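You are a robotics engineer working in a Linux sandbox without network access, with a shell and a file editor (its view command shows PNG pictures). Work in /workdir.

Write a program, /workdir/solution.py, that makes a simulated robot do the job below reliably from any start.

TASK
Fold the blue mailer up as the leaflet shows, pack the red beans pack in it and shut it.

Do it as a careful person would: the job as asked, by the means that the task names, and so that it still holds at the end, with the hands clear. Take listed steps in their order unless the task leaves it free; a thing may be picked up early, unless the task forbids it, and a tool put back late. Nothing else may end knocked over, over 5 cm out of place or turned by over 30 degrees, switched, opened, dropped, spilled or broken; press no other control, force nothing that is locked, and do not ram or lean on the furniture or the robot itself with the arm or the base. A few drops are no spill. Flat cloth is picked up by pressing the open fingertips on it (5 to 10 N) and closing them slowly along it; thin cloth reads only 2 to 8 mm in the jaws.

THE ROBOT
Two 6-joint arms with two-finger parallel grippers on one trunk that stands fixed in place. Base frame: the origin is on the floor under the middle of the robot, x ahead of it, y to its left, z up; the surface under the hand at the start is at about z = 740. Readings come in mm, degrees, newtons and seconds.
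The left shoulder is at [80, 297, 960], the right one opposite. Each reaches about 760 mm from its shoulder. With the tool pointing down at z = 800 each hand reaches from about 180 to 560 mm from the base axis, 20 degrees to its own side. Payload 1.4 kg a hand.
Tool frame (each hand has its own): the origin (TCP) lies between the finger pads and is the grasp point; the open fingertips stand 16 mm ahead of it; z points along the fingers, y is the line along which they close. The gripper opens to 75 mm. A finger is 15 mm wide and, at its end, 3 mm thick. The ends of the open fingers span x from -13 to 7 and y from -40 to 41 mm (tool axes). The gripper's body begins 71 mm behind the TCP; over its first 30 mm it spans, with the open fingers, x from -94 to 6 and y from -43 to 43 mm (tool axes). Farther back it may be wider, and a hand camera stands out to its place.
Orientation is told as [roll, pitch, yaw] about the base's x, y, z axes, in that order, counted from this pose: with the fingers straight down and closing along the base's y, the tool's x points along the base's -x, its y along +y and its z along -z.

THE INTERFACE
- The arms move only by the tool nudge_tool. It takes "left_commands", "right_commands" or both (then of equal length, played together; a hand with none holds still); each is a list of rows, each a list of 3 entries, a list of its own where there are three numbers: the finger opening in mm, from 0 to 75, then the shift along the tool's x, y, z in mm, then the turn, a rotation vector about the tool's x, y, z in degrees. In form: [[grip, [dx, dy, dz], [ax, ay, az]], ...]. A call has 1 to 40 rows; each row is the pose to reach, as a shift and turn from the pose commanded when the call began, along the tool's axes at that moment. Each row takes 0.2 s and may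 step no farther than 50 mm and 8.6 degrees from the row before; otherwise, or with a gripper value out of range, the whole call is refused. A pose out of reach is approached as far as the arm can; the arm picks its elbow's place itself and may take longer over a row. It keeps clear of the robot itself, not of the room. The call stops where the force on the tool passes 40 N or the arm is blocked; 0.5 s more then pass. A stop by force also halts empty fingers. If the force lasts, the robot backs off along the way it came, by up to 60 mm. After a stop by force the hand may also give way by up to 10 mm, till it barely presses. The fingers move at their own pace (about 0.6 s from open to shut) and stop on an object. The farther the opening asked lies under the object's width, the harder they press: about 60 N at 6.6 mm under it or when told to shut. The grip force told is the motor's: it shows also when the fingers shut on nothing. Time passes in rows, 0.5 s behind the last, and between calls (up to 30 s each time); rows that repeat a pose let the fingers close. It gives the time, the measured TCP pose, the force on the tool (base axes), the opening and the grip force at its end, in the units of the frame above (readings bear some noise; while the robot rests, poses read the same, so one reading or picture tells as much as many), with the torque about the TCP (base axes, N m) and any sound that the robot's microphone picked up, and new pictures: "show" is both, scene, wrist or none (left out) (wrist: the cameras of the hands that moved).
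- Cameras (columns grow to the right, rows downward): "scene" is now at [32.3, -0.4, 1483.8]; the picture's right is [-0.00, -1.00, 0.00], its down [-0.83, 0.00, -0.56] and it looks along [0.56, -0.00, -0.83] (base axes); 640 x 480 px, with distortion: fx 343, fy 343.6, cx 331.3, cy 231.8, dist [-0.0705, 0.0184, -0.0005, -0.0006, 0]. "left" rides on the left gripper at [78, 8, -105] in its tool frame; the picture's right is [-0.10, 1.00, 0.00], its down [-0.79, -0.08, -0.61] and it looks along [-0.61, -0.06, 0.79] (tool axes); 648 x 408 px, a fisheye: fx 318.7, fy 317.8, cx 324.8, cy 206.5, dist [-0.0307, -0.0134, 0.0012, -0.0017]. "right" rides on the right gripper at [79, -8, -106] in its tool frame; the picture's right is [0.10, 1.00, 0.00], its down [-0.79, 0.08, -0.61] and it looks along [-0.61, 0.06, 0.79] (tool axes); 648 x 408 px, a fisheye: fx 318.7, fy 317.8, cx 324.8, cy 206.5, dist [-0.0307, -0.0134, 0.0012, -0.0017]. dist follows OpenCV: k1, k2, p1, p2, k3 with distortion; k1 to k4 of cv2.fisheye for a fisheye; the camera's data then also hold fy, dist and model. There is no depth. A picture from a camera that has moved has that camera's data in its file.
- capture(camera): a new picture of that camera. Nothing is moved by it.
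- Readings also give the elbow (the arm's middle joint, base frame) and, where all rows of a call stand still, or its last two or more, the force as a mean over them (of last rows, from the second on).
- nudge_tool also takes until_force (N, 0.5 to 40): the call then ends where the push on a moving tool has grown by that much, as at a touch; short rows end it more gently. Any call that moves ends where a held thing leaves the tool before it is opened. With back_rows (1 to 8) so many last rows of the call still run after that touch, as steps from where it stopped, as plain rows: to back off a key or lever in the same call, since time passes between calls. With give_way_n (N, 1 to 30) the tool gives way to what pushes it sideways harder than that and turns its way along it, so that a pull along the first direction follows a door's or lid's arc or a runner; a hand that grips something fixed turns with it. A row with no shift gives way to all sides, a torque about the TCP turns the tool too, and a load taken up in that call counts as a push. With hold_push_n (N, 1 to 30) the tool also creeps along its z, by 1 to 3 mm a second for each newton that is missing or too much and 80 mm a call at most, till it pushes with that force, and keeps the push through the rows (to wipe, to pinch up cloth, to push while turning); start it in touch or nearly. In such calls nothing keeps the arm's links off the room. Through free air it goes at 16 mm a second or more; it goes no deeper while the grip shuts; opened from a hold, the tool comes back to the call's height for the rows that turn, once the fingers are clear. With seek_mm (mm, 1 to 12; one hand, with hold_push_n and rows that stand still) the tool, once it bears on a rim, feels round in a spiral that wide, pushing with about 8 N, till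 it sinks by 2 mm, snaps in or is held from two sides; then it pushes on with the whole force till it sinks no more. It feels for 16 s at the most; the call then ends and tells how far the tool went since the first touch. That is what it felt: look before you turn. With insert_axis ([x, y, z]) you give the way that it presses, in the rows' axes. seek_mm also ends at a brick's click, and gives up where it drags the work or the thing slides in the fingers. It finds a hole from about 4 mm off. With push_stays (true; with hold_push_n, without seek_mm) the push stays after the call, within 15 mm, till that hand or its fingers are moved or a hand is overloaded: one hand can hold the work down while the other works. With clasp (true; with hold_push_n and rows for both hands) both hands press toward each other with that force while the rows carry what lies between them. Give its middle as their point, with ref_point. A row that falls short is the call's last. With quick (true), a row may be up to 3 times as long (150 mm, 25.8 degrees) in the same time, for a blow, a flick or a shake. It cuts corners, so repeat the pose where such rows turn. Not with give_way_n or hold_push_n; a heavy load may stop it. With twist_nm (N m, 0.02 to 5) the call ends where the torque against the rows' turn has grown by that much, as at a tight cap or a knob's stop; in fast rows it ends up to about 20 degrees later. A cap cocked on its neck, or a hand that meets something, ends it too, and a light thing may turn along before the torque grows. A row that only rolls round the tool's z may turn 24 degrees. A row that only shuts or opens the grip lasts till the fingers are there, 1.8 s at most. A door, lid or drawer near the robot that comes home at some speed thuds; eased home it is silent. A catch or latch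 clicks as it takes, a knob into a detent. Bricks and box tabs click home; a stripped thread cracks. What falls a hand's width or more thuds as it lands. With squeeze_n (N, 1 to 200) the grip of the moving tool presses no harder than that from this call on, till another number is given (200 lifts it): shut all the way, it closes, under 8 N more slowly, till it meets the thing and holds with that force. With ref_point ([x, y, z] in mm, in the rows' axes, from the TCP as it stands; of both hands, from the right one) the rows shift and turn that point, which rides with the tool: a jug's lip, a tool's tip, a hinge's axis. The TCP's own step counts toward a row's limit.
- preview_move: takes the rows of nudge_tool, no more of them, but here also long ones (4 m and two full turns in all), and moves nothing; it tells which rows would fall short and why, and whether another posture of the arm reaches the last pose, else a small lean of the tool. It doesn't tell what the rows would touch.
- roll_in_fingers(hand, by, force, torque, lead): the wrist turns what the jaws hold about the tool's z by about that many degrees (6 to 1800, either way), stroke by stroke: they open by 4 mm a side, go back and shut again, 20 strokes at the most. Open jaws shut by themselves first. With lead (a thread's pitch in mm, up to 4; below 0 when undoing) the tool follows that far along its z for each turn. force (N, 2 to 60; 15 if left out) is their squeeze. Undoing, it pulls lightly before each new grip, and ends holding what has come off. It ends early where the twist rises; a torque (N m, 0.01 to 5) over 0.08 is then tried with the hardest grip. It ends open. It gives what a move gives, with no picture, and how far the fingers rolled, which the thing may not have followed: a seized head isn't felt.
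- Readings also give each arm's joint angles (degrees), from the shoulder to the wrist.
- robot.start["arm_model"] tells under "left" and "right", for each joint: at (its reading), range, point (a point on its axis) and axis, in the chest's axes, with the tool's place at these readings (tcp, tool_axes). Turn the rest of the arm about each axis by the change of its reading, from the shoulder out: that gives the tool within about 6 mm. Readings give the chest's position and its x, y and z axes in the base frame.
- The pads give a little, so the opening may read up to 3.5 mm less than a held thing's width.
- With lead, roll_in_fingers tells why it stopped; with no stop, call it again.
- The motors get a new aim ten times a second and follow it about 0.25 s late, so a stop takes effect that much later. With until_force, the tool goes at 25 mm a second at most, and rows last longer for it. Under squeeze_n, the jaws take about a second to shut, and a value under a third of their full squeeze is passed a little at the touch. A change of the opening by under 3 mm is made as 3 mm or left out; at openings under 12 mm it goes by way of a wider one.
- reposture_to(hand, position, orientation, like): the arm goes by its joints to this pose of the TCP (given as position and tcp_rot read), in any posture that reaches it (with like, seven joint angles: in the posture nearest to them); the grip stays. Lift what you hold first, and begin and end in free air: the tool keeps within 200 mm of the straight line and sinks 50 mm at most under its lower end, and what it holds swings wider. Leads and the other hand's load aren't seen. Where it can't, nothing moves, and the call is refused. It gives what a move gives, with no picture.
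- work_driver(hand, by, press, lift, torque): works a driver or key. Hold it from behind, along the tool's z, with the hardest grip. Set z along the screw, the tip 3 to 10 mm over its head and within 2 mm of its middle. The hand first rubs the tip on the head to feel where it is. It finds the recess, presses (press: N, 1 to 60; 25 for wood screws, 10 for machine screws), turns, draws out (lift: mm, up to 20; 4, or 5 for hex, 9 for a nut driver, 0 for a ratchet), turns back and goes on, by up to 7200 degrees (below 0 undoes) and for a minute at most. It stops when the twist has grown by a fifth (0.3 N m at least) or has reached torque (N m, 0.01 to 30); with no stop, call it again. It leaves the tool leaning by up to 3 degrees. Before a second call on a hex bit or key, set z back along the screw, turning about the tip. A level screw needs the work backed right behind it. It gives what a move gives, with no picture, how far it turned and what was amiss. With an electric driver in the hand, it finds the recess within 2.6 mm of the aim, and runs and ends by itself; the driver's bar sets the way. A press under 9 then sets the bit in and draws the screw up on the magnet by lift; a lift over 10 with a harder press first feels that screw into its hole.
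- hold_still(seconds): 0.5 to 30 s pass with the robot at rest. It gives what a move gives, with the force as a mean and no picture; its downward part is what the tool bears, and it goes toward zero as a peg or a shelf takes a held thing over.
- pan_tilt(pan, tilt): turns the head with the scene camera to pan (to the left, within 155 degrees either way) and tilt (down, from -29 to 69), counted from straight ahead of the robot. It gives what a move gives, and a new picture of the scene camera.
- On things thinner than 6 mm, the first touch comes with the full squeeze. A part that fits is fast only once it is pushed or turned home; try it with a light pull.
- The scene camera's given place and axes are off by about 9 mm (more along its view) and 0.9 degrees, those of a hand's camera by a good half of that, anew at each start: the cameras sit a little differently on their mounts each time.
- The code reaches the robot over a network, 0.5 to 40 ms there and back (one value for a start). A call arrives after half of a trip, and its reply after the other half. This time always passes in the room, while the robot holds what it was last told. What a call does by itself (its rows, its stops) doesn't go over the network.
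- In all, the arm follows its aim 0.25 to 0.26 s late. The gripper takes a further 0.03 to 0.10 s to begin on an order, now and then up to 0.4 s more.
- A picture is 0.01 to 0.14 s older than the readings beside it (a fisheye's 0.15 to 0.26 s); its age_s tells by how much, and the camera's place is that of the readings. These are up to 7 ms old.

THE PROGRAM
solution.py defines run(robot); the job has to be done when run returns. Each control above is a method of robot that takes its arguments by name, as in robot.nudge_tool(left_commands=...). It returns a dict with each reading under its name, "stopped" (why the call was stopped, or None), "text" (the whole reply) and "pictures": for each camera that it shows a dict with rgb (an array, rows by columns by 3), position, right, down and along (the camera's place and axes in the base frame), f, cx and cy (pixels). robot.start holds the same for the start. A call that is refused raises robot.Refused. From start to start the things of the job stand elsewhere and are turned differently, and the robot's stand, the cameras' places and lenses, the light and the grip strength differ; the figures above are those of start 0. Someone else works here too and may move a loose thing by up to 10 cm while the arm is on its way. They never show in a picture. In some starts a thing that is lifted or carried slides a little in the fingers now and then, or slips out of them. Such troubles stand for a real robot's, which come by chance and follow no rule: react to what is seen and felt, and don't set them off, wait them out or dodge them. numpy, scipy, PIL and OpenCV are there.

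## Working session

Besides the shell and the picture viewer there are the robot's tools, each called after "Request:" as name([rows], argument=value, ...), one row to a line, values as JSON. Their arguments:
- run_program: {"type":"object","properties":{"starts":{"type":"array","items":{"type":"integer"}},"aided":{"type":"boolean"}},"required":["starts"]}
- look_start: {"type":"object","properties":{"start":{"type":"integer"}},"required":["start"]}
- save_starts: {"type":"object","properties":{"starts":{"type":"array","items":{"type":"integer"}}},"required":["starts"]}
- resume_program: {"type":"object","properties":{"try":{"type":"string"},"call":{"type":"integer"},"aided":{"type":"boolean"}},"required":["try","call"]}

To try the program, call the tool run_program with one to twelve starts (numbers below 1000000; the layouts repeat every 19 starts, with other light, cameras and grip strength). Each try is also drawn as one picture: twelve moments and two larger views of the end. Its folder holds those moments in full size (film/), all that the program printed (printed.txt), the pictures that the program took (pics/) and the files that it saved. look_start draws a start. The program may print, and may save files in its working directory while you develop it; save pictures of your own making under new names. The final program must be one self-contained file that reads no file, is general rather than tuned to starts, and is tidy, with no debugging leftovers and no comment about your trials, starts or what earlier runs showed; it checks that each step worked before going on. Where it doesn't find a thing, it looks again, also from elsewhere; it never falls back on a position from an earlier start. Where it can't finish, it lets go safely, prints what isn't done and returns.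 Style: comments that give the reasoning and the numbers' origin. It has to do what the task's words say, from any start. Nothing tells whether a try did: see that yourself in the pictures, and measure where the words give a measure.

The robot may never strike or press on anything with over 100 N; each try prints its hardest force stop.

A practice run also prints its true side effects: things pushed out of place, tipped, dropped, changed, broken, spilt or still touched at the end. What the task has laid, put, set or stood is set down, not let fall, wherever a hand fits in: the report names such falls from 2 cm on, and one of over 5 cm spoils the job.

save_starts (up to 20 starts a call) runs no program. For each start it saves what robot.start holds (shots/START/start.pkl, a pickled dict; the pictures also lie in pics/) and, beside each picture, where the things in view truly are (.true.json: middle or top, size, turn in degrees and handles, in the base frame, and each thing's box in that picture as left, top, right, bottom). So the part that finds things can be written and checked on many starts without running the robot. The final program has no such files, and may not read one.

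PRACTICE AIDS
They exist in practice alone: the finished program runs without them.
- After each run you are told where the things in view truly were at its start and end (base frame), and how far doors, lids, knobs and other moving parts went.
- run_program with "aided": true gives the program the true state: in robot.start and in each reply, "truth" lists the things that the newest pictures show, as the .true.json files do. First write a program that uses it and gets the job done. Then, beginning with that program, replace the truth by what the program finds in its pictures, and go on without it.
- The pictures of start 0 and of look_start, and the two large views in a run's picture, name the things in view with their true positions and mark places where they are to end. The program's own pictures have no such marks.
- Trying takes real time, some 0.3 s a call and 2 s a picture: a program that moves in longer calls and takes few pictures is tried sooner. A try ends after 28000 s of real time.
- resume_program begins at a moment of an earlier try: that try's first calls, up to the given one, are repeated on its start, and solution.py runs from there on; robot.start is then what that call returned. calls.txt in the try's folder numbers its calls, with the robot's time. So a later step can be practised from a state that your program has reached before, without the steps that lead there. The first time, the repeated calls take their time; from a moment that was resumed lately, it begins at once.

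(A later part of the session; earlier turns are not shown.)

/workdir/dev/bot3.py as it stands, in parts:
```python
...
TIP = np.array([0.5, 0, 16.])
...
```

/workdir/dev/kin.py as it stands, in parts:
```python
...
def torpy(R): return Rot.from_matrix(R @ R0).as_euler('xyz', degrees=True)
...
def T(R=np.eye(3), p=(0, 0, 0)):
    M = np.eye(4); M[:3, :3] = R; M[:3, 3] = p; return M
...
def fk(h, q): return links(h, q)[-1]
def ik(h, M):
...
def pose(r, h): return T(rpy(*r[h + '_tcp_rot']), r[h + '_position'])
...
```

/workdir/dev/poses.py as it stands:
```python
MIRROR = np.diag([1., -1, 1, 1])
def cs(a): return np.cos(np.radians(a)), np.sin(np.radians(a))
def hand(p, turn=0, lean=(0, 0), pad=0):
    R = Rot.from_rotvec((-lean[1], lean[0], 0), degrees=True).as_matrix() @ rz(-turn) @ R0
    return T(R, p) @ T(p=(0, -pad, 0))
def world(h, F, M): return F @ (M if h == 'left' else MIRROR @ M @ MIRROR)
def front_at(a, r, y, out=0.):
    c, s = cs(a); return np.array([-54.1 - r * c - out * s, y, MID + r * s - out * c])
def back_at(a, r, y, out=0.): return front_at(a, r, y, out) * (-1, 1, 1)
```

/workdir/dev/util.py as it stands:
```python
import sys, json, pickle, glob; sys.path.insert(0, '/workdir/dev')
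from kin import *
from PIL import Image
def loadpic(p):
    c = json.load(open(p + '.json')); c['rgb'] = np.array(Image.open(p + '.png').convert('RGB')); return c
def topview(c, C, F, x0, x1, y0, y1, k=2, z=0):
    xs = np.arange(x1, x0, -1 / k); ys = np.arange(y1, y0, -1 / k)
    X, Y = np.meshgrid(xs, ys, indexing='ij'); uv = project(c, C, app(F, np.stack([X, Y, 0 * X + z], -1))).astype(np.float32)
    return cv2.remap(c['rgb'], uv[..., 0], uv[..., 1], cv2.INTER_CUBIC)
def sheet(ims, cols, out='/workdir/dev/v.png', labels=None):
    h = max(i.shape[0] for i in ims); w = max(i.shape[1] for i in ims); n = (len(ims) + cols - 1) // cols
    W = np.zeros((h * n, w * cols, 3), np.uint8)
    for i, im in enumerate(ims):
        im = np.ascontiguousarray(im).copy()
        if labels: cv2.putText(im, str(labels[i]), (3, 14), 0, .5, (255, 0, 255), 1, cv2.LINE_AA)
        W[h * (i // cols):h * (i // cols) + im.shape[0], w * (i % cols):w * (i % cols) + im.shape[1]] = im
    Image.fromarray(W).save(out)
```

Request:
run_program(starts=[18], aided=true)

```text
start 18: the program ran to its end; ended at 14 s after 7 calls; force stops 0; side effects: none; picture: runs/017_start18/film.png
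truly, at the start (base frame, mm): blue mailer middle [321.0, 96.0, 741.0], turned -74.0 degrees; red beans pack middle [412.0, -306.0, 758.0], turned -111.0 degrees; blue mailer inside top [325.0, 97.0, 743.0], turned -74.0 degrees; carrying knob middle [332.0, -491.0, 755.0], turned -90.0 degrees; blue mailer left outer wall middle [287.0, 221.0, 741.0], turned to -0.0 degrees (shut 90.0, open 0.0); toothpick cup middle [352.0, -571.0, 774.0], turned -90.0 degrees; blue mailer front wall middle [239.0, 73.0, 741.0], turned to 0.0 degrees (shut 90.0, open 0.0); blue mailer left front ear middle [209.0, 188.0, 741.0], turned to -0.0 degrees (shut 90.0, open 0.0); blue mailer back wall middle [404.0, 119.0, 741.0], turned to -0.0 degrees (shut 90.0, open 0.0); blue mailer left back ear middle [371.0, 233.0, 741.0], turned to 0.0 degrees (shut 90.0, open 0.0); blue mailer left wall top middle [277.0, 255.0, 741.0], turned to 0.0 degrees (shut 90.0, open 0.0); cayenne shaker middle [422.0, -501.0, 774.0], turned -90.0 degrees; blue mailer left inner wall middle [268.0, 288.0, 741.0], turned to 0.0 degrees (shut 90.0, open 0.0); blue mailer right outer wall middle [356.0, -29.0, 741.0], turned to -0.0 degrees (shut 90.0, open 0.0); blue mailer lid middle [485.0, 141.0, 741.0], turned to -0.0 degrees (shut 90.0, open 0.0); blue mailer left lid wing middle [455.0, 247.0, 741.0], turned to 0.0 degrees (shut 90.0, open 0.0)
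truly, at the end (base frame, mm): blue mailer middle [321.0, 86.0, 742.0], turned -74.0 degrees; red beans pack middle [412.0, -306.0, 758.0], turned -111.0 degrees; blue mailer inside top [325.0, 87.0, 743.0], turned -74.0 degrees; blue mailer back wall middle [403.0, 109.0, 741.0], turned to 0.0 degrees (shut 90.0, open 0.0); blue mailer front wall middle [239.0, 62.0, 742.0], turned to 0.0 degrees (shut 90.0, open 0.0); blue mailer left front ear middle [207.0, 177.0, 742.0], turned to 0.0 degrees (shut 90.0, open 0.0); blue mailer left back ear middle [369.0, 223.0, 742.0], turned to 0.0 degrees (shut 90.0, open 0.0); blue mailer lid middle [484.0, 132.0, 742.0], turned to -0.0 degrees (shut 90.0, open 0.0); blue mailer left outer wall middle [285.0, 211.0, 742.0], turned to 0.0 degrees (shut 90.0, open 0.0); blue mailer right back ear middle [434.0, -5.0, 742.0], turned to 0.0 degrees (shut 90.0, open 0.0); blue mailer right outer wall middle [356.0, -39.0, 742.0], turned to 0.0 degrees (shut 90.0, open 0.0); blue mailer right front ear middle [272.0, -51.0, 742.0], turned to 0.0 degrees (shut 90.0, open 0.0); blue mailer left lid wing middle [454.0, 238.0, 742.0], turned to 0.0 degrees (shut 90.0, open 0.0); blue mailer left wall top middle [276.0, 244.0, 742.0], turned to 0.0 degrees (shut 90.0, open 0.0); blue mailer right lid wing middle [514.0, 26.0, 742.0], turned to 0.0 degrees (shut 90.0, open 0.0); blue mailer right wall top middle [366.0, -73.0, 742.0], turned to -0.0 degrees (shut 90.0, open 0.0)
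truly, parts that move: blue mailer left outer wall turns from 90 (shut) to 0 (open) degrees: -0 at the start, -0 to -0 on the way, 0 at the end; blue mailer front wall turns from 90 (shut) to 0 (open) degrees: 0 at the start, 0 to 0 on the way, 0 at the end; blue mailer left front ear turns from 90 (shut) to 0 (open) degrees: -0 at the start, -0 to -0 on the way, 0 at the end; blue mailer back wall turns from 90 (shut) to 0 (open) degrees: -0 at the start, -0 to -0 on the way, 0 at the end; blue mailer left back ear turns from 90 (shut) to 0 (open) degrees: 0 at the start, 0 to 0 on the way, 0 at the end; blue mailer left wall top turns from 90 (shut) to 0 (open) degrees: 0 at the start, 0 to 0 on the way, 0 at the end; blue mailer left inner wall turns from 90 (shut) to 0 (open) degrees: 0 at the start, 0 to 0 on the way, 0 at the end; blue mailer right outer wall turns from 90 (shut) to 0 (open) degrees: -0 at the start, -0 to -0 on the way, 0 at the end
4 dragged l(22 22 73) e(2 2 -0) F(-0 1 -1) | M(321 86 742)16 t0 
6 front0 left hand out of reach, approached as far as the arm can: row 9 (row 9: the arm would meet the robot's body; short by 25.0 mm and 0.0 degrees)
TROUBLE front0: short
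7 end l(-96 26 52) e(-2 1 49) F(0 2 -0) r(42 -22 35) e(-3 3 30) F(-7 4 1) | 
real 22
```

```bash
cd /workdir/dev; cat > lg.py <<'E'
from util import *
exec(open('/workdir/dev/box.py').read()); exec(open('/workdir/dev/poses.py').read()); exec(open('/workdir/dev/bot3.py').read())
def load(n): return pickle.load(open(glob.glob('/workdir/runs/%03d_*/log.pkl' % n)[0], 'rb'))
def tipof(d, h):
    a = d['arm'][h]; return T(p=(0, 0, a['dz'])) @ fk(h, ik(h, pose(d, h)) + a['off']) @ T(p=TIP)
def film(n, idx, cols=3):
    f = sorted(glob.glob(glob.glob('/workdir/runs/%03d_*' % n)[0] + '/film/*.png')); sheet([np.array(Image.open(f[i]).convert('RGB'))[:, 60:580] for i in idx], cols, labels=[f[i].split('/')[-1] for i in idx])
def pics(n, names, cols=3, crop=(150, 400, 150, 450), k=1.7):
    d = glob.glob('/workdir/runs/%03d_*' % n)[0]; ims = []
    for x in names:
        im = np.array(Image.open(d + '/pics/%s.png' % x).convert('RGB'))
        im = cv2.resize(im[crop[0]:crop[1], crop[2]:crop[3]], None, fx=k, fy=k, interpolation=cv2.INTER_CUBIC) if 'scene' in x else cv2.resize(im[::-1, ::-1], None, fx=.8, fy=.8, interpolation=cv2.INTER_AREA)
        ims.append((255 * (im / 255.) ** .7).astype(np.uint8))
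    sheet(ims, cols, labels=names)
E
python3 -c "
from lg import *
for d in load(17)[:5]:
    M=tipof(d,'left'); print(d['n'],d['clock'],M[:3,3],torpy(M[:3,:3]),d['arm']['left']['goal'][:3,3],d['left_ft_force'],d['left_ft_torque'])
film(17,[3,4,5,6,7,8])
"
```

```text
1 2.8 [226.8 296.9 900.8] [  0.5 -21.7 -29.3] [226.  297.2 900. ] [1.1, -1.6, 1.8] [0.02, 0.06, 0.03]
2 5.9 [336.5 122.7 741.5] [  0.2   0.2 -29.2] [337.9 120.9 743. ] [1.1, 1.1, 13.1] [-0.34, 0.25, 0.03]
3 7.8 [345.9 106.5 743. ] [  1.4   5.9 -45.6] [358.  80. 743.] [-2.8, 6.3, 10.3] [-0.26, 0.13, -0.05]
4 9.3 [359.6  82.1 812.6] [  0.9  -0.  -45.7] [358.  80. 813.] [-0.3, 0.8, -0.7] [0.0, -0.06, -0.05]
5 11.3 [224.1  91.1 809.7] [  4.6  -9.9 -74.7] [223.4  89.3 812.3] [-0.8, 3.8, -0.9] [-0.03, 0.07, -0.04]
```

View /workdir/dev/v.png

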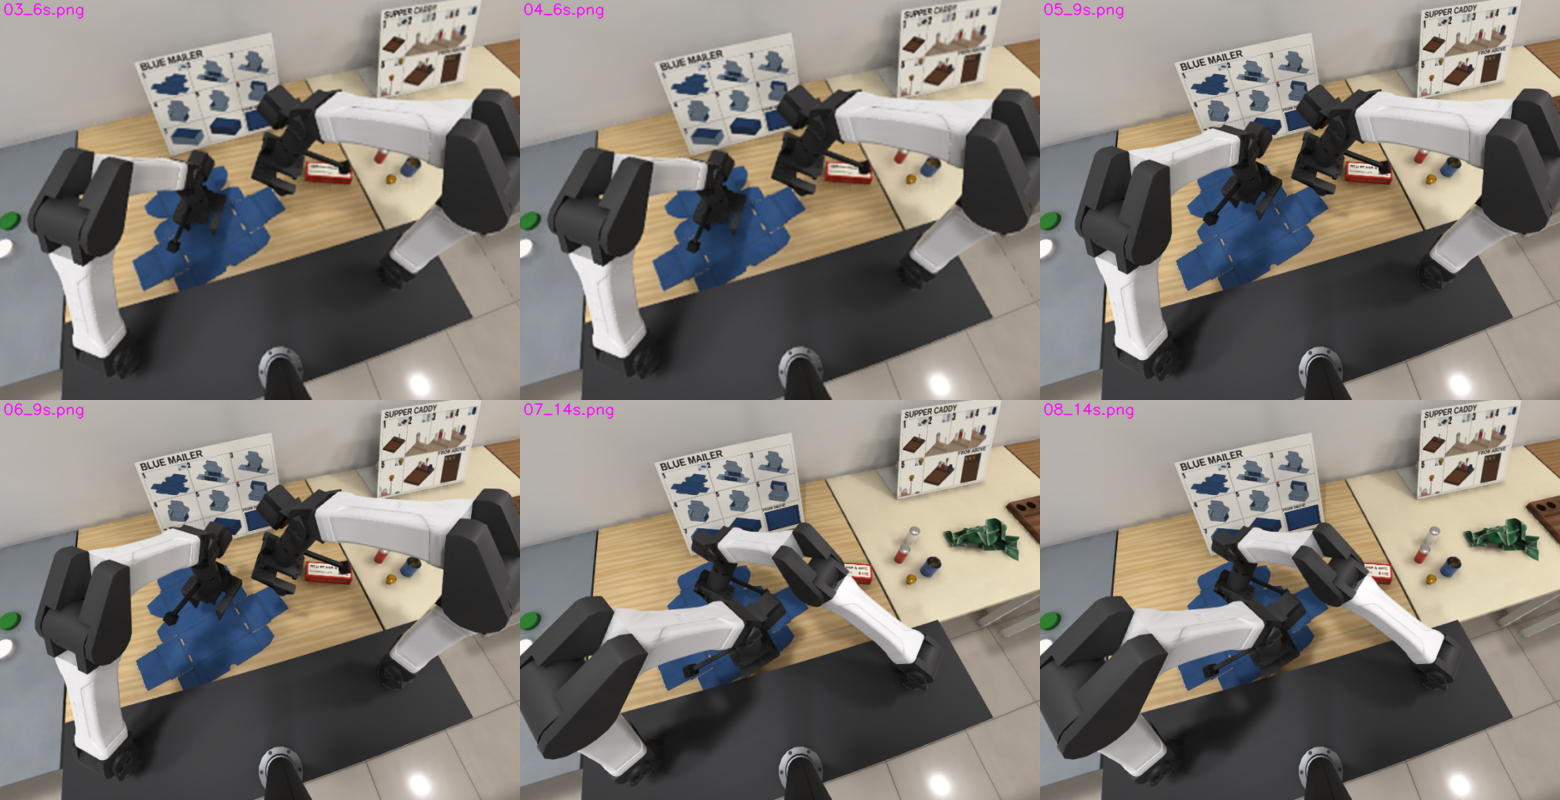

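```bash
cd /workdir/dev; ls -la; cat mk.py
```

```text
total 13004
drwxr-xr-x 2 agent agent    4096 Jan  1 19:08 .
drwxr-xr-x 8 agent agent    4096 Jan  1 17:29 ..
-rw-r--r-- 1 agent agent    1933 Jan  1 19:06 aid.py
-rw-r--r-- 1 agent agent 2706025 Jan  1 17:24 all0.png
-rw-r--r-- 1 agent agent 3036925 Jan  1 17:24 all1.png
-rw-r--r-- 1 agent agent 5556728 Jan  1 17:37 avg.npy
-rw-r--r-- 1 agent agent    1705 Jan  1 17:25 base0.py
-rw-r--r-- 1 agent agent    2729 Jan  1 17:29 bot.py
-rw-r--r-- 1 agent agent    4994 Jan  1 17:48 bot2.py
-rw-r--r-- 1 agent agent    4422 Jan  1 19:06 bot3.py
-rw-r--r-- 1 agent agent    1741 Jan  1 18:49 box.py
-rw-r--r-- 1 agent agent  255125 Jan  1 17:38 cal18.pkl
-rw-r--r-- 1 agent agent    2507 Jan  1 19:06 dry.py
-rw-r--r-- 1 agent agent    1433 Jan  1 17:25 e1.py
-rw-r--r-- 1 agent agent    1747 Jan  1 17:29 e2.py
-rw-r--r-- 1 agent agent    2770 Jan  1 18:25 e3.py
-rw-r--r-- 1 agent agent     575 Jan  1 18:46 e4.py
-rw-r--r-- 1 agent agent     483 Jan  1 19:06 e5.py
-rw-r--r-- 1 agent agent    1956 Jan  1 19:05 e6.py
-rw-r--r-- 1 agent agent    5191 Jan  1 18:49 geo.py
-rw-r--r-- 1 agent agent    1172 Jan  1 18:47 handpic.py
-rw-r--r-- 1 agent agent    4624 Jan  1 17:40 kin.py
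-rw-r--r-- 1 agent agent     711 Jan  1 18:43 lay.py
-rw-r--r-- 1 agent agent  775361 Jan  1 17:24 leaf.png
-rw-r--r-- 1 agent agent    1112 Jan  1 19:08 lg.py
-rw-r--r-- 1 agent agent     765 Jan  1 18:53 mk.py
-rwxr-xr-x 1 agent agent      99 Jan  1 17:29 mk.sh
-rw-r--r-- 1 agent agent    4967 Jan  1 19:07 ops.py
-rwxr-xr-x 1 agent agent      69 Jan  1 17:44 p.sh
-rw-r--r-- 1 agent agent     533 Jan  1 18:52 poses.py
-rw-r--r-- 1 agent agent     622 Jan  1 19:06 t.py
-rw-r--r-- 1 agent agent    1075 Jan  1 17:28 util.py
-rw-r--r-- 1 agent agent  835218 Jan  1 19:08 v.png
-rw-r--r-- 1 agent agent    3805 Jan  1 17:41 vis.py
import sys, pickle, glob, numpy as np, subprocess
# mk.py exp.py [run call]
res = None
if len(sys.argv) > 2:
    L = pickle.load(open(glob.glob('/workdir/runs/%03d_*/log.pkl' % int(sys.argv[2]))[0], 'rb')); d = [x for x in L if x['n'] == int(sys.argv[3])][-1]
    cv = lambda v: v.tolist() if isinstance(v, np.ndarray) else (float(v) if isinstance(v, np.floating) else v)
    res = dict(n=d['n'], F=cv(d['F']), fold={k: float(v) for k, v in d['fold'].items()}, arm={h: {k: cv(v) for k, v in a.items()} for h, a in d['arm'].items()})
src = ''.join(open('/workdir/dev/' + f).read() for f in ('kin.py', 'box.py', 'poses.py', 'bot3.py', 'aid.py', 'ops.py', sys.argv[1])) + '\nRESUME = %r\n' % res
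compile(src, 's', 'exec'); open('/workdir/solution.py', 'w').write(src)
```

```bash
cd /workdir/dev; cat kin.py box.py poses.py
```

```text
import numpy as np, cv2
from scipy.spatial.transform import Rotation as Rot
np.set_printoptions(suppress=True, precision=1, linewidth=200)
R0 = np.diag([-1., 1., -1.])
def rpy(r, p, y): return Rot.from_euler('xyz', [r, p, y], degrees=True).as_matrix() @ R0
def torpy(R): return Rot.from_matrix(R @ R0).as_euler('xyz', degrees=True)
def rx(a): c, s = np.cos(np.radians(a)), np.sin(np.radians(a)); return np.array([[1, 0, 0], [0, c, -s], [0, s, c]])
def ry(a): c, s = np.cos(np.radians(a)), np.sin(np.radians(a)); return np.array([[c, 0, s], [0, 1, 0], [-s, 0, c]])
def rz(a): c, s = np.cos(np.radians(a)), np.sin(np.radians(a)); return np.array([[c, -s, 0], [s, c, 0], [0, 0, 1]])
def T(R=np.eye(3), p=(0, 0, 0)):
    M = np.eye(4); M[:3, :3] = R; M[:3, 3] = p; return M
def inv(M): return T(M[:3, :3].T, -M[:3, :3].T @ M[:3, 3])
def app(M, P): return np.asarray(P, float) @ M[:3, :3].T + M[:3, 3]
def exp6(v): return T(Rot.from_rotvec(v[3:], degrees=True).as_matrix(), v[:3])
def log6(M): return np.r_[M[:3, 3], Rot.from_matrix(M[:3, :3]).as_rotvec(degrees=True)]
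SIDE = {'left': 1., 'right': -1.}
LO = np.array([-148, -88, 2, -88, 2, -118.]); HI = np.array([173, 118, 175, 88, 178, 118.])
G = dict(z=960., r=20., a=264., b=245., c=60., d=73.9, e=166.4, f=44.)
def links(h, q, G=G):
    s = SIDE[h]
    A = T(rz(-s * q[0]), (60, 300 * s, G['z']))
    B = A @ T(ry(q[1]), (G['r'], 0, 0))
    C = B @ T(ry(q[2]), (0, 0, G['a']))
    D = C @ T(ry(q[3]), (-G['c'], 0, G['b']))
    E = D @ T(rx(-s * (q[4] - 90)), (0, 0, G['d']))
    F = E @ T(rz(-s * q[5]))
    return [A, B, C, D, E, F, F @ T(p=(G['f'], 0, G['e']))]
def fk(h, q): return links(h, q)[-1]
def ik(h, M):
    s = SIDE[h]
    W = app(M, (-G['f'], 0, -G['e'])) - (60, 300 * s, G['z'])
    yaw = np.degrees(np.arctan2(W[1], W[0])); Ra = rz(-yaw)
    W = Ra @ W; z = Ra @ M[:3, 2]
    q5 = 90 + s * np.degrees(np.arcsin(np.clip(z[1], -1, 1)))
    tot = np.degrees(np.arctan2(z[0], z[2])) % 360
    u = W[0] - G['r'] - G['d'] * np.sin(np.radians(tot)); v = W[2] - G['d'] * np.cos(np.radians(tot))
    L2 = np.hypot(G['b'], G['c']); c = (u * u + v * v - G['a'] ** 2 - L2 ** 2) / (2 * G['a'] * L2)
    if abs(c) > 1: return np.full(6, np.nan)
    el = np.arccos(c)
    q2 = np.degrees(np.arctan2(u, v) - np.arctan2(L2 * np.sin(el), G['a'] + L2 * np.cos(el)))
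    q3 = np.degrees(el + np.arctan2(G['c'], G['b']))
    Rr = (ry(tot) @ rx(-s * (q5 - 90))).T @ Ra @ M[:3, :3]
    return np.array([-s * yaw, q2, q3, tot - q2 - q3, q5, -s * np.degrees(np.arctan2(Rr[1, 0], Rr[0, 0]))])
def margin(h, M):
    q = ik(h, M)
    return -99. if np.isnan(q[0]) else float(min((q - LO).min(), (HI - q).min()))
def joints(r, h): return np.array(r[h + '_joint angles'], float)[[0, 1, 3, 4, 5, 6]]
def pose(r, h): return T(rpy(*r[h + '_tcp_rot']), r[h + '_position'])
def campose(c):
    U, _, V = np.linalg.svd(np.c_[c['right'], c['down'], c['along']]); return T(U @ V, c['position'])
def project(c, C, P):
    X = app(inv(C), P); k = c['dist']
    if c['model'] == 'fisheye':
        r = np.hypot(X[..., 0], X[..., 1]) + 1e-9; t = np.arctan2(r, X[..., 2]); t2 = np.minimum(t * t, 2.2)
        m = t * (1 + t2 * (k[0] + t2 * (k[1] + t2 * (k[2] + t2 * k[3])))) / r
        x, y = X[..., 0] * m, X[..., 1] * m
    else:
        zz = np.maximum(X[..., 2], 1.); a, b = X[..., 0] / zz, X[..., 1] / zz; r2 = np.minimum(a * a + b * b, 3.)
        m = 1 + r2 * (k[0] + r2 * (k[1] + r2 * k[4]))
        x = a * m + 2 * k[2] * a * b + k[3] * (r2 + 2 * a * a); y = b * m + k[2] * (r2 + 2 * b * b) + 2 * k[3] * a * b
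    return np.stack([c['cx'] + c['f'] * x, c['cy'] + c['fy'] * y], -1)
def rays(c, uv):
    uv = np.asarray(uv, float).reshape(-1, 2); x = (uv[:, 0] - c['cx']) / c['f']; y = (uv[:, 1] - c['cy']) / c['fy']; k = c['dist']
    if c['model'] == 'fisheye':
        d = np.hypot(x, y) + 1e-9; t = d.copy()
        for _ in range(8): t2 = t * t; t = d / (1 + t2 * (k[0] + t2 * (k[1] + t2 * (k[2] + t2 * k[3]))))
        return np.c_[np.sin(t) * x / d, np.sin(t) * y / d, np.cos(t)]
    u = cv2.undistortPoints(np.c_[x, y].reshape(-1, 1, 2), np.eye(3), np.array(k, float)).reshape(-1, 2)
    v = np.c_[u, np.ones(len(u))]; return v / np.linalg.norm(v, axis=1, keepdims=True)
def onplane(c, C, uv, z):
    d = rays(c, uv) @ C[:3, :3].T; return C[:3, 3] + d * ((z - C[2, 3]) / d[:, 2])[:, None]
AXIS = [2, 1, 1, 1, 0, 2]
def jac(h, q, point=(0, 0, 0)):
    L = links(h, q); s = SIDE[h]; p = app(L[-1], point); J = np.zeros((6, 6))
    for i, sg in enumerate([-s, 1, 1, 1, -s, -s]):
        a = L[i][:3, AXIS[i]] * sg; J[:3, i] = np.cross(a, p - L[i][:3, 3]) / 1000; J[3:, i] = a
    return J
MID = 1.4
def whole(half): return half + [(x, -y) for x, y in half[::-1]]
EAR = [(57.5, 94.8), (114.2, 94.8), (114.2, 97.5), (112.9, 119.7), (98.7, 144.4), (61.3, 144.4)]
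PANELS = {
    'floor': (None, None, whole([(-54.1, 98.2), (54.1, 98.2)])),
    'front': ('floor', ('-x', -54.1), whole([(-54.1, 94.8), (-116.7, 94.8), (-116.7, 11), (-113, 9.5), (-108, 5), (-106.7, .1)])),
    'back': ('floor', ('+x', 54.1), whole([(54.1, 94.8), (116.9, 94.8)])),
    'lid': ('back', ('+x', 116.9), whole([(116.9, 86.8), (221, 86.8)])),
    'tuck': ('lid', ('+x', 221), whole([(221, 82), (258, 81.8), (267.5, 78.7), (274.2, 71.7), (277.5, 62)]))}
for s, t in ((1, 'L'), (-1, 'R')):
    for name, parent, y, outline in (
            ('fear', 'front', 94.8, [(-x, y) for x, y in EAR]), ('bear', 'back', 94.8, EAR),
            ('wing', 'lid', 86.8, [(119.5, 86.8), (123.7, 101.8), (130.9, 113.2), (141.7, 124.5), (163.5, 140.2), (195.5, 140.3), (214.6, 86.8)]),
            ('outer', 'floor', 98.2, [(-55, 98.2), (-55, 161.2), (55, 161.2), (55, 98.2)]),
            ('top', 'outer' + t, 161.2, [(-52, 161.2), (-51, 168.1), (51, 168.1), (52, 161.2)]),
            ('inner', 'top' + t, 168.1, [(-51, 168.1), (-47.9, 228.5), (47.9, 228.5), (51, 168.1)])):
        PANELS[name + t] = (parent, ('+y' if s > 0 else '-y', s * y), [(a, s * b) for a, b in outline])
def frames(fold):
    out = {}
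    for name, (parent, hinge, _) in PANELS.items():
        if parent is None: out[name] = np.eye(4); continue
        way, where = hinge; a = fold.get(name, 0.) * (1 if way[0] == '+' else -1)
        R, p = (ry(-a), np.array([where, 0, MID])) if way[1] == 'x' else (rx(a), np.array([0, where, MID]))
        out[name] = out[parent] @ T(R, p - R @ p)
    return out
MIRROR = np.diag([1., -1, 1, 1])
def cs(a): return np.cos(np.radians(a)), np.sin(np.radians(a))
def hand(p, turn=0, lean=(0, 0), pad=0):
    R = Rot.from_rotvec((-lean[1], lean[0], 0), degrees=True).as_matrix() @ rz(-turn) @ R0
    return T(R, p) @ T(p=(0, -pad, 0))
def world(h, F, M): return F @ (M if h == 'left' else MIRROR @ M @ MIRROR)
def front_at(a, r, y, out=0.):
    c, s = cs(a); return np.array([-54.1 - r * c - out * s, y, MID + r * s - out * c])
def back_at(a, r, y, out=0.): return front_at(a, r, y, out) * (-1, 1, 1)
```

```bash
cd /workdir/dev; cat bot3.py aid.py ops.py e5.py
```

```text
import time, pickle
HANDS = ('left', 'right')
OTHER = {'left': 'right', 'right': 'left'}
TIP = np.array([0.5, 0, 16.])
LAG = np.array([.22, .7, .6, .42, .42, .38])
KP = np.array([80, 80, 80, 10, 10, 10.])
class Trouble(Exception): pass
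def between(A, B, t):
    return T(A[:3, :3] @ Rot.from_rotvec(t * Rot.from_matrix(A[:3, :3].T @ B[:3, :3]).as_rotvec()).as_matrix(), A[:3, 3] + t * (B[:3, 3] - A[:3, 3]))
def gap(A, B):
    v = log6(inv(A) @ B); return np.linalg.norm(v[:3]), np.linalg.norm(v[3:])
class Arm:
    def __init__(s, h, r):
        s.h = h; s.cmd = pose(r, h); s.off = np.zeros(6); s.grip = float(r[h + '_opening']); s.way = np.zeros(6); s.trim = np.zeros(6); s.dz = 0.
        s.goal = s.tip(r); s.force = np.zeros(3)
    def tip(s, r): return T(p=(0, 0, s.dz)) @ fk(s.h, ik(s.h, pose(r, s.h)) + s.off) @ T(p=TIP)
    def joints(s, M): return ik(s.h, T(p=(0, 0, -s.dz)) @ M @ T(p=-TIP))
    def command(s, M, force):
        q = s.joints(M); way = np.clip(s.way + (q - s.joints(s.goal)) / .15, -1, 1)
        c = q - s.off + LAG * way + s.trim + np.degrees(jac(s.h, q, TIP)[:3].T @ force / KP)
        if np.isnan(c).any() or min((c - LO).min(), (HI - c).min()) < .5: raise Trouble('out of reach %s %s %s' % (s.h, M[:3, 3], c))
        s.way, s.goal, s.force = way, M, force
        return fk(s.h, c)
class Bot:
    def __init__(s, robot):
        s.r = robot; s.last = robot.start; s.log = []; s.n = 0; s.F = np.eye(4); s.fold = {}; s.tag = 'start'
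        s.arm = {h: Arm(h, s.last) for h in HANDS}
    def call(s, name, **kw):
        r = getattr(s.r, name)(**kw); s.n += 1; s.last = {**s.last, 'stopped': None, 'pictures': {}, **r}
        for l in r['text'].split('\n'):
            if 'short' in l or 'sound' in l: print(s.n, s.tag, l)
        return s.last
    def note(s):
        d = {k: v for k, v in s.last.items() if k != 'text'}
        d.update(arm={h: dict(vars(a)) for h, a in s.arm.items()}, tag=s.tag, n=s.n, F=s.F.copy(), fold=dict(s.fold)); s.log.append(d)
    def save(s): pickle.dump(s.log, open('log.pkl', 'wb'))
    def cap(s, cam): r = s.call('capture', camera=cam); s.note(); return r['pictures'][cam]
    def wait(s, t): s.call('hold_still', seconds=t); s.note()
    def at(s, h, p, turn=0, lean=(0, 0), grip=0, pad=0, force=(0, 0, 0)):
        return world(h, s.F, hand(p, turn, lean, pad * grip / 2)), grip, s.F[:3, :3] @ (np.array(force, float) * (1, SIDE[h], 1))
    def trace(s, h, M, grip, cmd): pass
    def move(s, ways, step=35, turn=7, rest=0, show=None, **kw):
        m = max(len(w) for w in ways.values())
        ways = {h: [(s.arm[h].goal, s.arm[h].grip, s.arm[h].force)] + list(w) + [w[-1]] * (m - len(w)) for h, w in ways.items()}
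        rows = {h: [(s.arm[h].cmd, s.arm[h].grip)] for h in ways}
        for i in range(m):
            n = max(int(np.ceil(max(*np.divide(gap(w[i][0], w[i + 1][0]), (step, turn)), np.linalg.norm(w[i + 1][2] - w[i][2]) / 4, .1))) for w in ways.values())
            for k in range(1, n + 1):
                new = {}
                for h, w in ways.items():
                    (A, ga, fa), (B, gb, fb) = w[i], w[i + 1]; M = between(A, B, k / n); g = ga + (gb - ga) * k / n
                    new[h] = s.arm[h].command(M, fa + (fb - fa) * k / n), g; s.arm[h].grip = gb; s.trace(h, M, g, new[h][0])
                parts = max(int(np.ceil(max(*np.divide(gap(rows[h][-1][0], new[h][0]), (49, 8.4)), .1))) for h in ways)
                for h in ways:
                    A = rows[h][-1][0]; rows[h] += [(between(A, new[h][0], j / parts), new[h][1]) for j in range(1, parts + 1)]
        rows = {h: r[1:] + r[-1:] * rest for h, r in rows.items()}; count = len(next(iter(rows.values())))
        for a in range(0, count, 40):
            args = {h + '_commands': [[float(g), v[:3].tolist(), v[3:].tolist()] for v, g in ((log6(inv(s.arm[h].cmd) @ M), g) for M, g in r[a:a + 40])] for h, r in rows.items()}
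            if show and a + 40 >= count: args['show'] = show
            r = s.call('nudge_tool', **args, **kw)
            for h in rows: s.arm[h].cmd = rows[h][a:a + 40][-1][0] if not r['stopped'] else pose(r, h)
            if r['stopped']:
                for h in rows: s.arm[h].goal = s.arm[h].tip(r); s.arm[h].force = np.zeros(3)
            s.note()
            if r['stopped']: raise Trouble('%s: %s' % (s.tag, r['stopped']))
            if 'short by' in r['text']: raise Trouble('%s: short' % s.tag)
        return r
def things(r): return {t['name'].replace('blue mailer ', ''): t for t in r.get('truth', [])}
def true_frame(r):
    m = things(r)['blue mailer']; return T(rz(m['yaw'] + 90), (m['centre'][0], m['centre'][1], 740))
SEEN = {}
def angles(r):
    t = things(r); m = t.get('blue mailer'); out = ''
    if m and SEEN.get('M') != (m['centre'], m['yaw'], m['tilt']): SEEN['M'] = (m['centre'], m['yaw'], m['tilt']); out = 'M(%d %d %d)%d t%d ' % (*m['centre'], m['yaw'] + 90, m['tilt'])
    for k, v in sorted(t.items()):
        if 'now' in v and abs(v['now'] - SEEN.get(k, 0)) > .9: SEEN[k] = v['now']; out += '%s=%d ' % (''.join(w[0] for w in k.split()), round(v['now']))
    return out
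def tell(b, tag, *hs):
    f = lambda v: '(%s)' % ' '.join('%.0f' % x for x in v)
    print(b.n, tag, ' '.join('%s%s e%s F%s' % (h[0], f((inv(b.F) @ b.arm[h].tip(b.last))[:3, 3] * (1, SIDE[h], 1)), f(b.F[:3, :3].T @ (b.arm[h].tip(b.last) - b.arm[h].goal)[:3, 3] * (1, SIDE[h], 1)), f(b.F[:3, :3].T @ b.last[h + '_ft_force'] * (1, SIDE[h], 1))) for h in hs), '|', angles(b.last))
def locate(b): b.F = true_frame(b.last) @ exp6(np.array([3, -.6, 0, 0, 0, -.3]))
def begin(robot):
    b = Bot(robot)
    if RESUME:
        for h in HANDS: vars(b.arm[h]).update({k: np.array(v) if isinstance(v, list) else v for k, v in RESUME['arm'][h].items()})
        b.n = RESUME['n']; b.F = np.array(RESUME['F']); b.fold = RESUME['fold']
    else:
        b.arm['left'].off = np.array([0.17, -0.25, 0.83, -1.62, 0.74, -0.67]); b.arm['right'].off = np.array([-1.12, 0.25, 0.61, -0.53, -2.08, -1.6])
        b.arm['left'].dz = 1.6; b.arm['right'].dz = 2.7
        for a in b.arm.values(): a.goal = a.tip(b.last)
        locate(b)
    return b
def run(robot):
    b = begin(robot); t0 = time.time()
    try: work(b)
    except Trouble as e:
        print('TROUBLE', e); b.cap('scene'); tell(b, 'end', *HANDS)
    finally: b.save(); print('real %.0f' % (time.time() - t0))
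def lerp(a, xs, ys): return float(np.interp(a, xs, ys))
def lift_off(b, h, dz=70, grip=None):
    a = b.arm[h]; g = a.grip if grip is None else grip
    return [(a.goal, a.grip, np.zeros(3)), (T(p=(0, 0, dz)) @ a.goal, g, np.zeros(3))]
def press(b, h, p, turn, lean, grip, newton, pad=0, above=40):
    p = np.array(p, float)
    return [b.at(h, p + (0, 0, above), turn, lean, grip, pad), b.at(h, p + (0, 0, 6), turn, lean, grip, pad), b.at(h, p, turn, lean, grip, pad, (0, 0, -2)), b.at(h, p, turn, lean, grip, pad, (0, 0, -newton))]
def home(b, h): return [b.at(h, (-40, 220, 160), 45, (-15, 15), b.arm[h].grip)]
def raise_front(b, w='left'):
    h = OTHER[w]; b.tag = 'front0'
    at = lambda p, lo=0, f=(0, 0, 0), g=60: b.at(w, p, 90, (-4.5, lo), g, -1, f)
    b.move({w: [at((-110, 60, 90), 10), at((-126, 30, 70), 10)]})
    b.move({h: press(b, h, (45, -25, 5), 45, (12, 42), 0, 18, above=60), w: [at((-126, 25, 50)), at((-125, 25, 8)), at((-124, 25, 0), 0, (0, 0, -2))]})
    b.tag = 'front1'
    b.move({w: [at((-116, 25, 0), 0, (1, 0, -2)), at((-116, 25, 0), 0, (9, 0, -1))]}, step=6); tell(b, 'edge', w)
    def arc(a):
        Q = 3.7 * min(a / 15, 1); P = min(9, 3.7 / np.tan(np.radians(min(a, 89)))); c, s = cs(a)
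        return at(front_at(a, 62.6, 25) - (0, 0, lerp(a, (35, 75), (1.4, 14))), lerp(a, (20, 60), (0, 10)), (P * c + Q * s, 0, Q * c - P * s), lerp(a, (65, 100), (60, 20)))
    for A in (range(4, 21, 4), range(25, 41, 5), range(45, 66, 7), range(72, 101, 7)):
        b.move({w: [arc(a) for a in A]}, show='wrist'); tell(b, 'arc', w)
    b.wait(2)
    b.move({w: [at(front_at(a, 62.6, 25, 3) - (0, 0, 14), 10, g=20) for a in (80, 60, 45)] + [at((-112, 25, 35), 10, g=20), at((-108, 25, 75), 10, g=20)]}, show='wrist'); tell(b, 'free', w)
    b.fold['front'] = 45
    b.move({h: lift_off(b, h) + home(b, h)})
def back_pusher(b, w, a, newton=1.3):
    r = lerp(a, (100, 150), (190, 110)); c, s = cs(a); f = newton * 190 / r
    return b.at(w, back_at(a, r, 62, lerp(a, (40, 90, 130), (16, 10, 3))), 0, (lerp(a, (60, 120), (-25, 5)), lerp(a, (80, 130), (62, 45))), force=(-f * s, 0, f * c))
def raise_back(b, w='right'):
    h = OTHER[w]; b.tag = 'tip'
    rock = lambda a, lx, f: b.at(h, front_at(a, 24, 45, -3.5), 90, (lx, 25), 75, -1, (0, 0, -f))
    b.move({h: [b.at(h, (-70, 45, 75), 90, (-20, 25), 75, -1), rock(50, -20, 0), rock(35, -20, 1), rock(20, -20, 3), rock(0, -20, 8), rock(0, -20, 12)]}, step=20, show='both'); tell(b, 'tipped', h)
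    b.tag = 'under'; b.fold['back'] = 45
    p = back_at(27, 190, 62, 16)
    b.move({w: [b.at(w, p + (-20, 130, 60), 0, (-25, 50)), b.at(w, p + (0, 60, 0), 0, (-25, 62)), b.at(w, p, 0, (-25, 62))]}, show='both'); tell(b, 'under', w)
    b.tag = 'lift'
    b.move({w: [back_pusher(b, w, a, .5) for a in (35, 42)]}); tell(b, 'touch', w)
    b.move({h: [rock(0, -10, 16), rock(0, 0, 20), rock(0, 2, 24)]}, turn=4, show='both'); tell(b, 'rocked', h)
    b.fold.update(back=85, front=0)
    b.move({w: [back_pusher(b, w, a) for a in range(50, 91, 10)]}, show='scene'); tell(b, 'up', w)
    b.wait(2)
    b.move({w: [back_pusher(b, w, a, 0) for a in (75, 60, 45, 35)]}, show='scene'); tell(b, 'down', w)
    b.fold.update(back=45, front=40); b.tag = 'unrock'
    b.move({h: [rock(0, 0, 5), rock(15, -5, 0), rock(45, -10, 0), b.at(h, (-70, 45, 80), 90, (-5, 25), 75, -1)]}, show='scene'); tell(b, 'let go', h)
def overfold(b, w='right'):
    h = OTHER[w]; b.tag = 'side'
    b.move({h: [b.at(h, (-10, 200, 90), 90, (0, 30), 75)] + press(b, h, (0, 208, 5), 90, (0, 30), 75, 24)})
    b.tag = 'over'; b.fold['back'] = 0
    for A in (range(45, 96, 10), range(105, 136, 10), range(143, 168, 8)):
        b.move({w: [back_pusher(b, w, a) for a in A]}, show='scene'); tell(b, 'over', w)
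    b.wait(7); b.cap('scene'); tell(b, 'held', w)
    b.move({w: [back_pusher(b, w, a, 0) for a in range(155, 79, -10)] + [b.at(w, (90, 170, 190), 0, (-10, 50))]}, show='scene'); tell(b, 'free', w)
    b.fold['back'] = 97; b.tag = 'to front'
    def fp(a, f=4.):
        c, s = cs(a); p = front_at(a, 62.6, -40, 1) - (0, 0, 14) if a < 75 else front_at(a, 49, -40, 2)
        return b.at(w, p, 90, (lerp(a, (40, 90, 170), (0, -12, -15)), 10), lerp(a, (90, 120), (30, 0)), -1, (f * s, 0, f * c))
    b.move({w: [b.at(w, (-40, 190, 170), 45, (-10, 25)), b.at(w, (-105, 20, 110), 90, (-5, 10), 30, -1), b.at(w, (-118, -40, 65), 90, (0, 10), 30, -1), b.at(w, (-116, -40, 22), 90, (0, 10), 30, -1)]})
    b.tag = 'fover'
    for A in (range(40, 91, 10), range(100, 141, 10), range(150, 171, 10)):
        b.move({w: [fp(a, lerp(a, (40, 90), (0, 4))) for a in A]}, show='scene'); tell(b, 'fover', w)
    b.wait(7); b.cap('scene'); tell(b, 'held', w)
    b.move({w: [fp(a, 0) for a in range(155, 79, -15)] + [b.at(w, (-75, -40, 90), 90, (-10, 10))]}); b.fold['front'] = 97; b.tag = 'away'
    b.move({w: [b.at(w, (-80, 100, 130), 90, (-10, 15))] + home(b, w), h: lift_off(b, h) + home(b, h)}, show='scene'); tell(b, 'free', w)
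def work(b):
    b.tag = 'drag'
    b.move({h: home(b, h) for h in HANDS})
    b.move({'left': press(b, 'left', (20, 20, 3), 45, (0, 0), 75, 10, above=80)})
    b.F = T(p=(338, 60, 740))
    b.move({'left': [b.at('left', (20, 20, 3), 45, (0, 0), 75, force=(0, 0, -10))]}, step=10, turn=3, rest=1)
    b.move({'left': lift_off(b, 'left')}, show='scene'); tell(b, 'dragged', 'left'); locate(b)
    raise_front(b); b.cap('scene'); locate(b)
    raise_back(b); locate(b)
    overfold(b)
```

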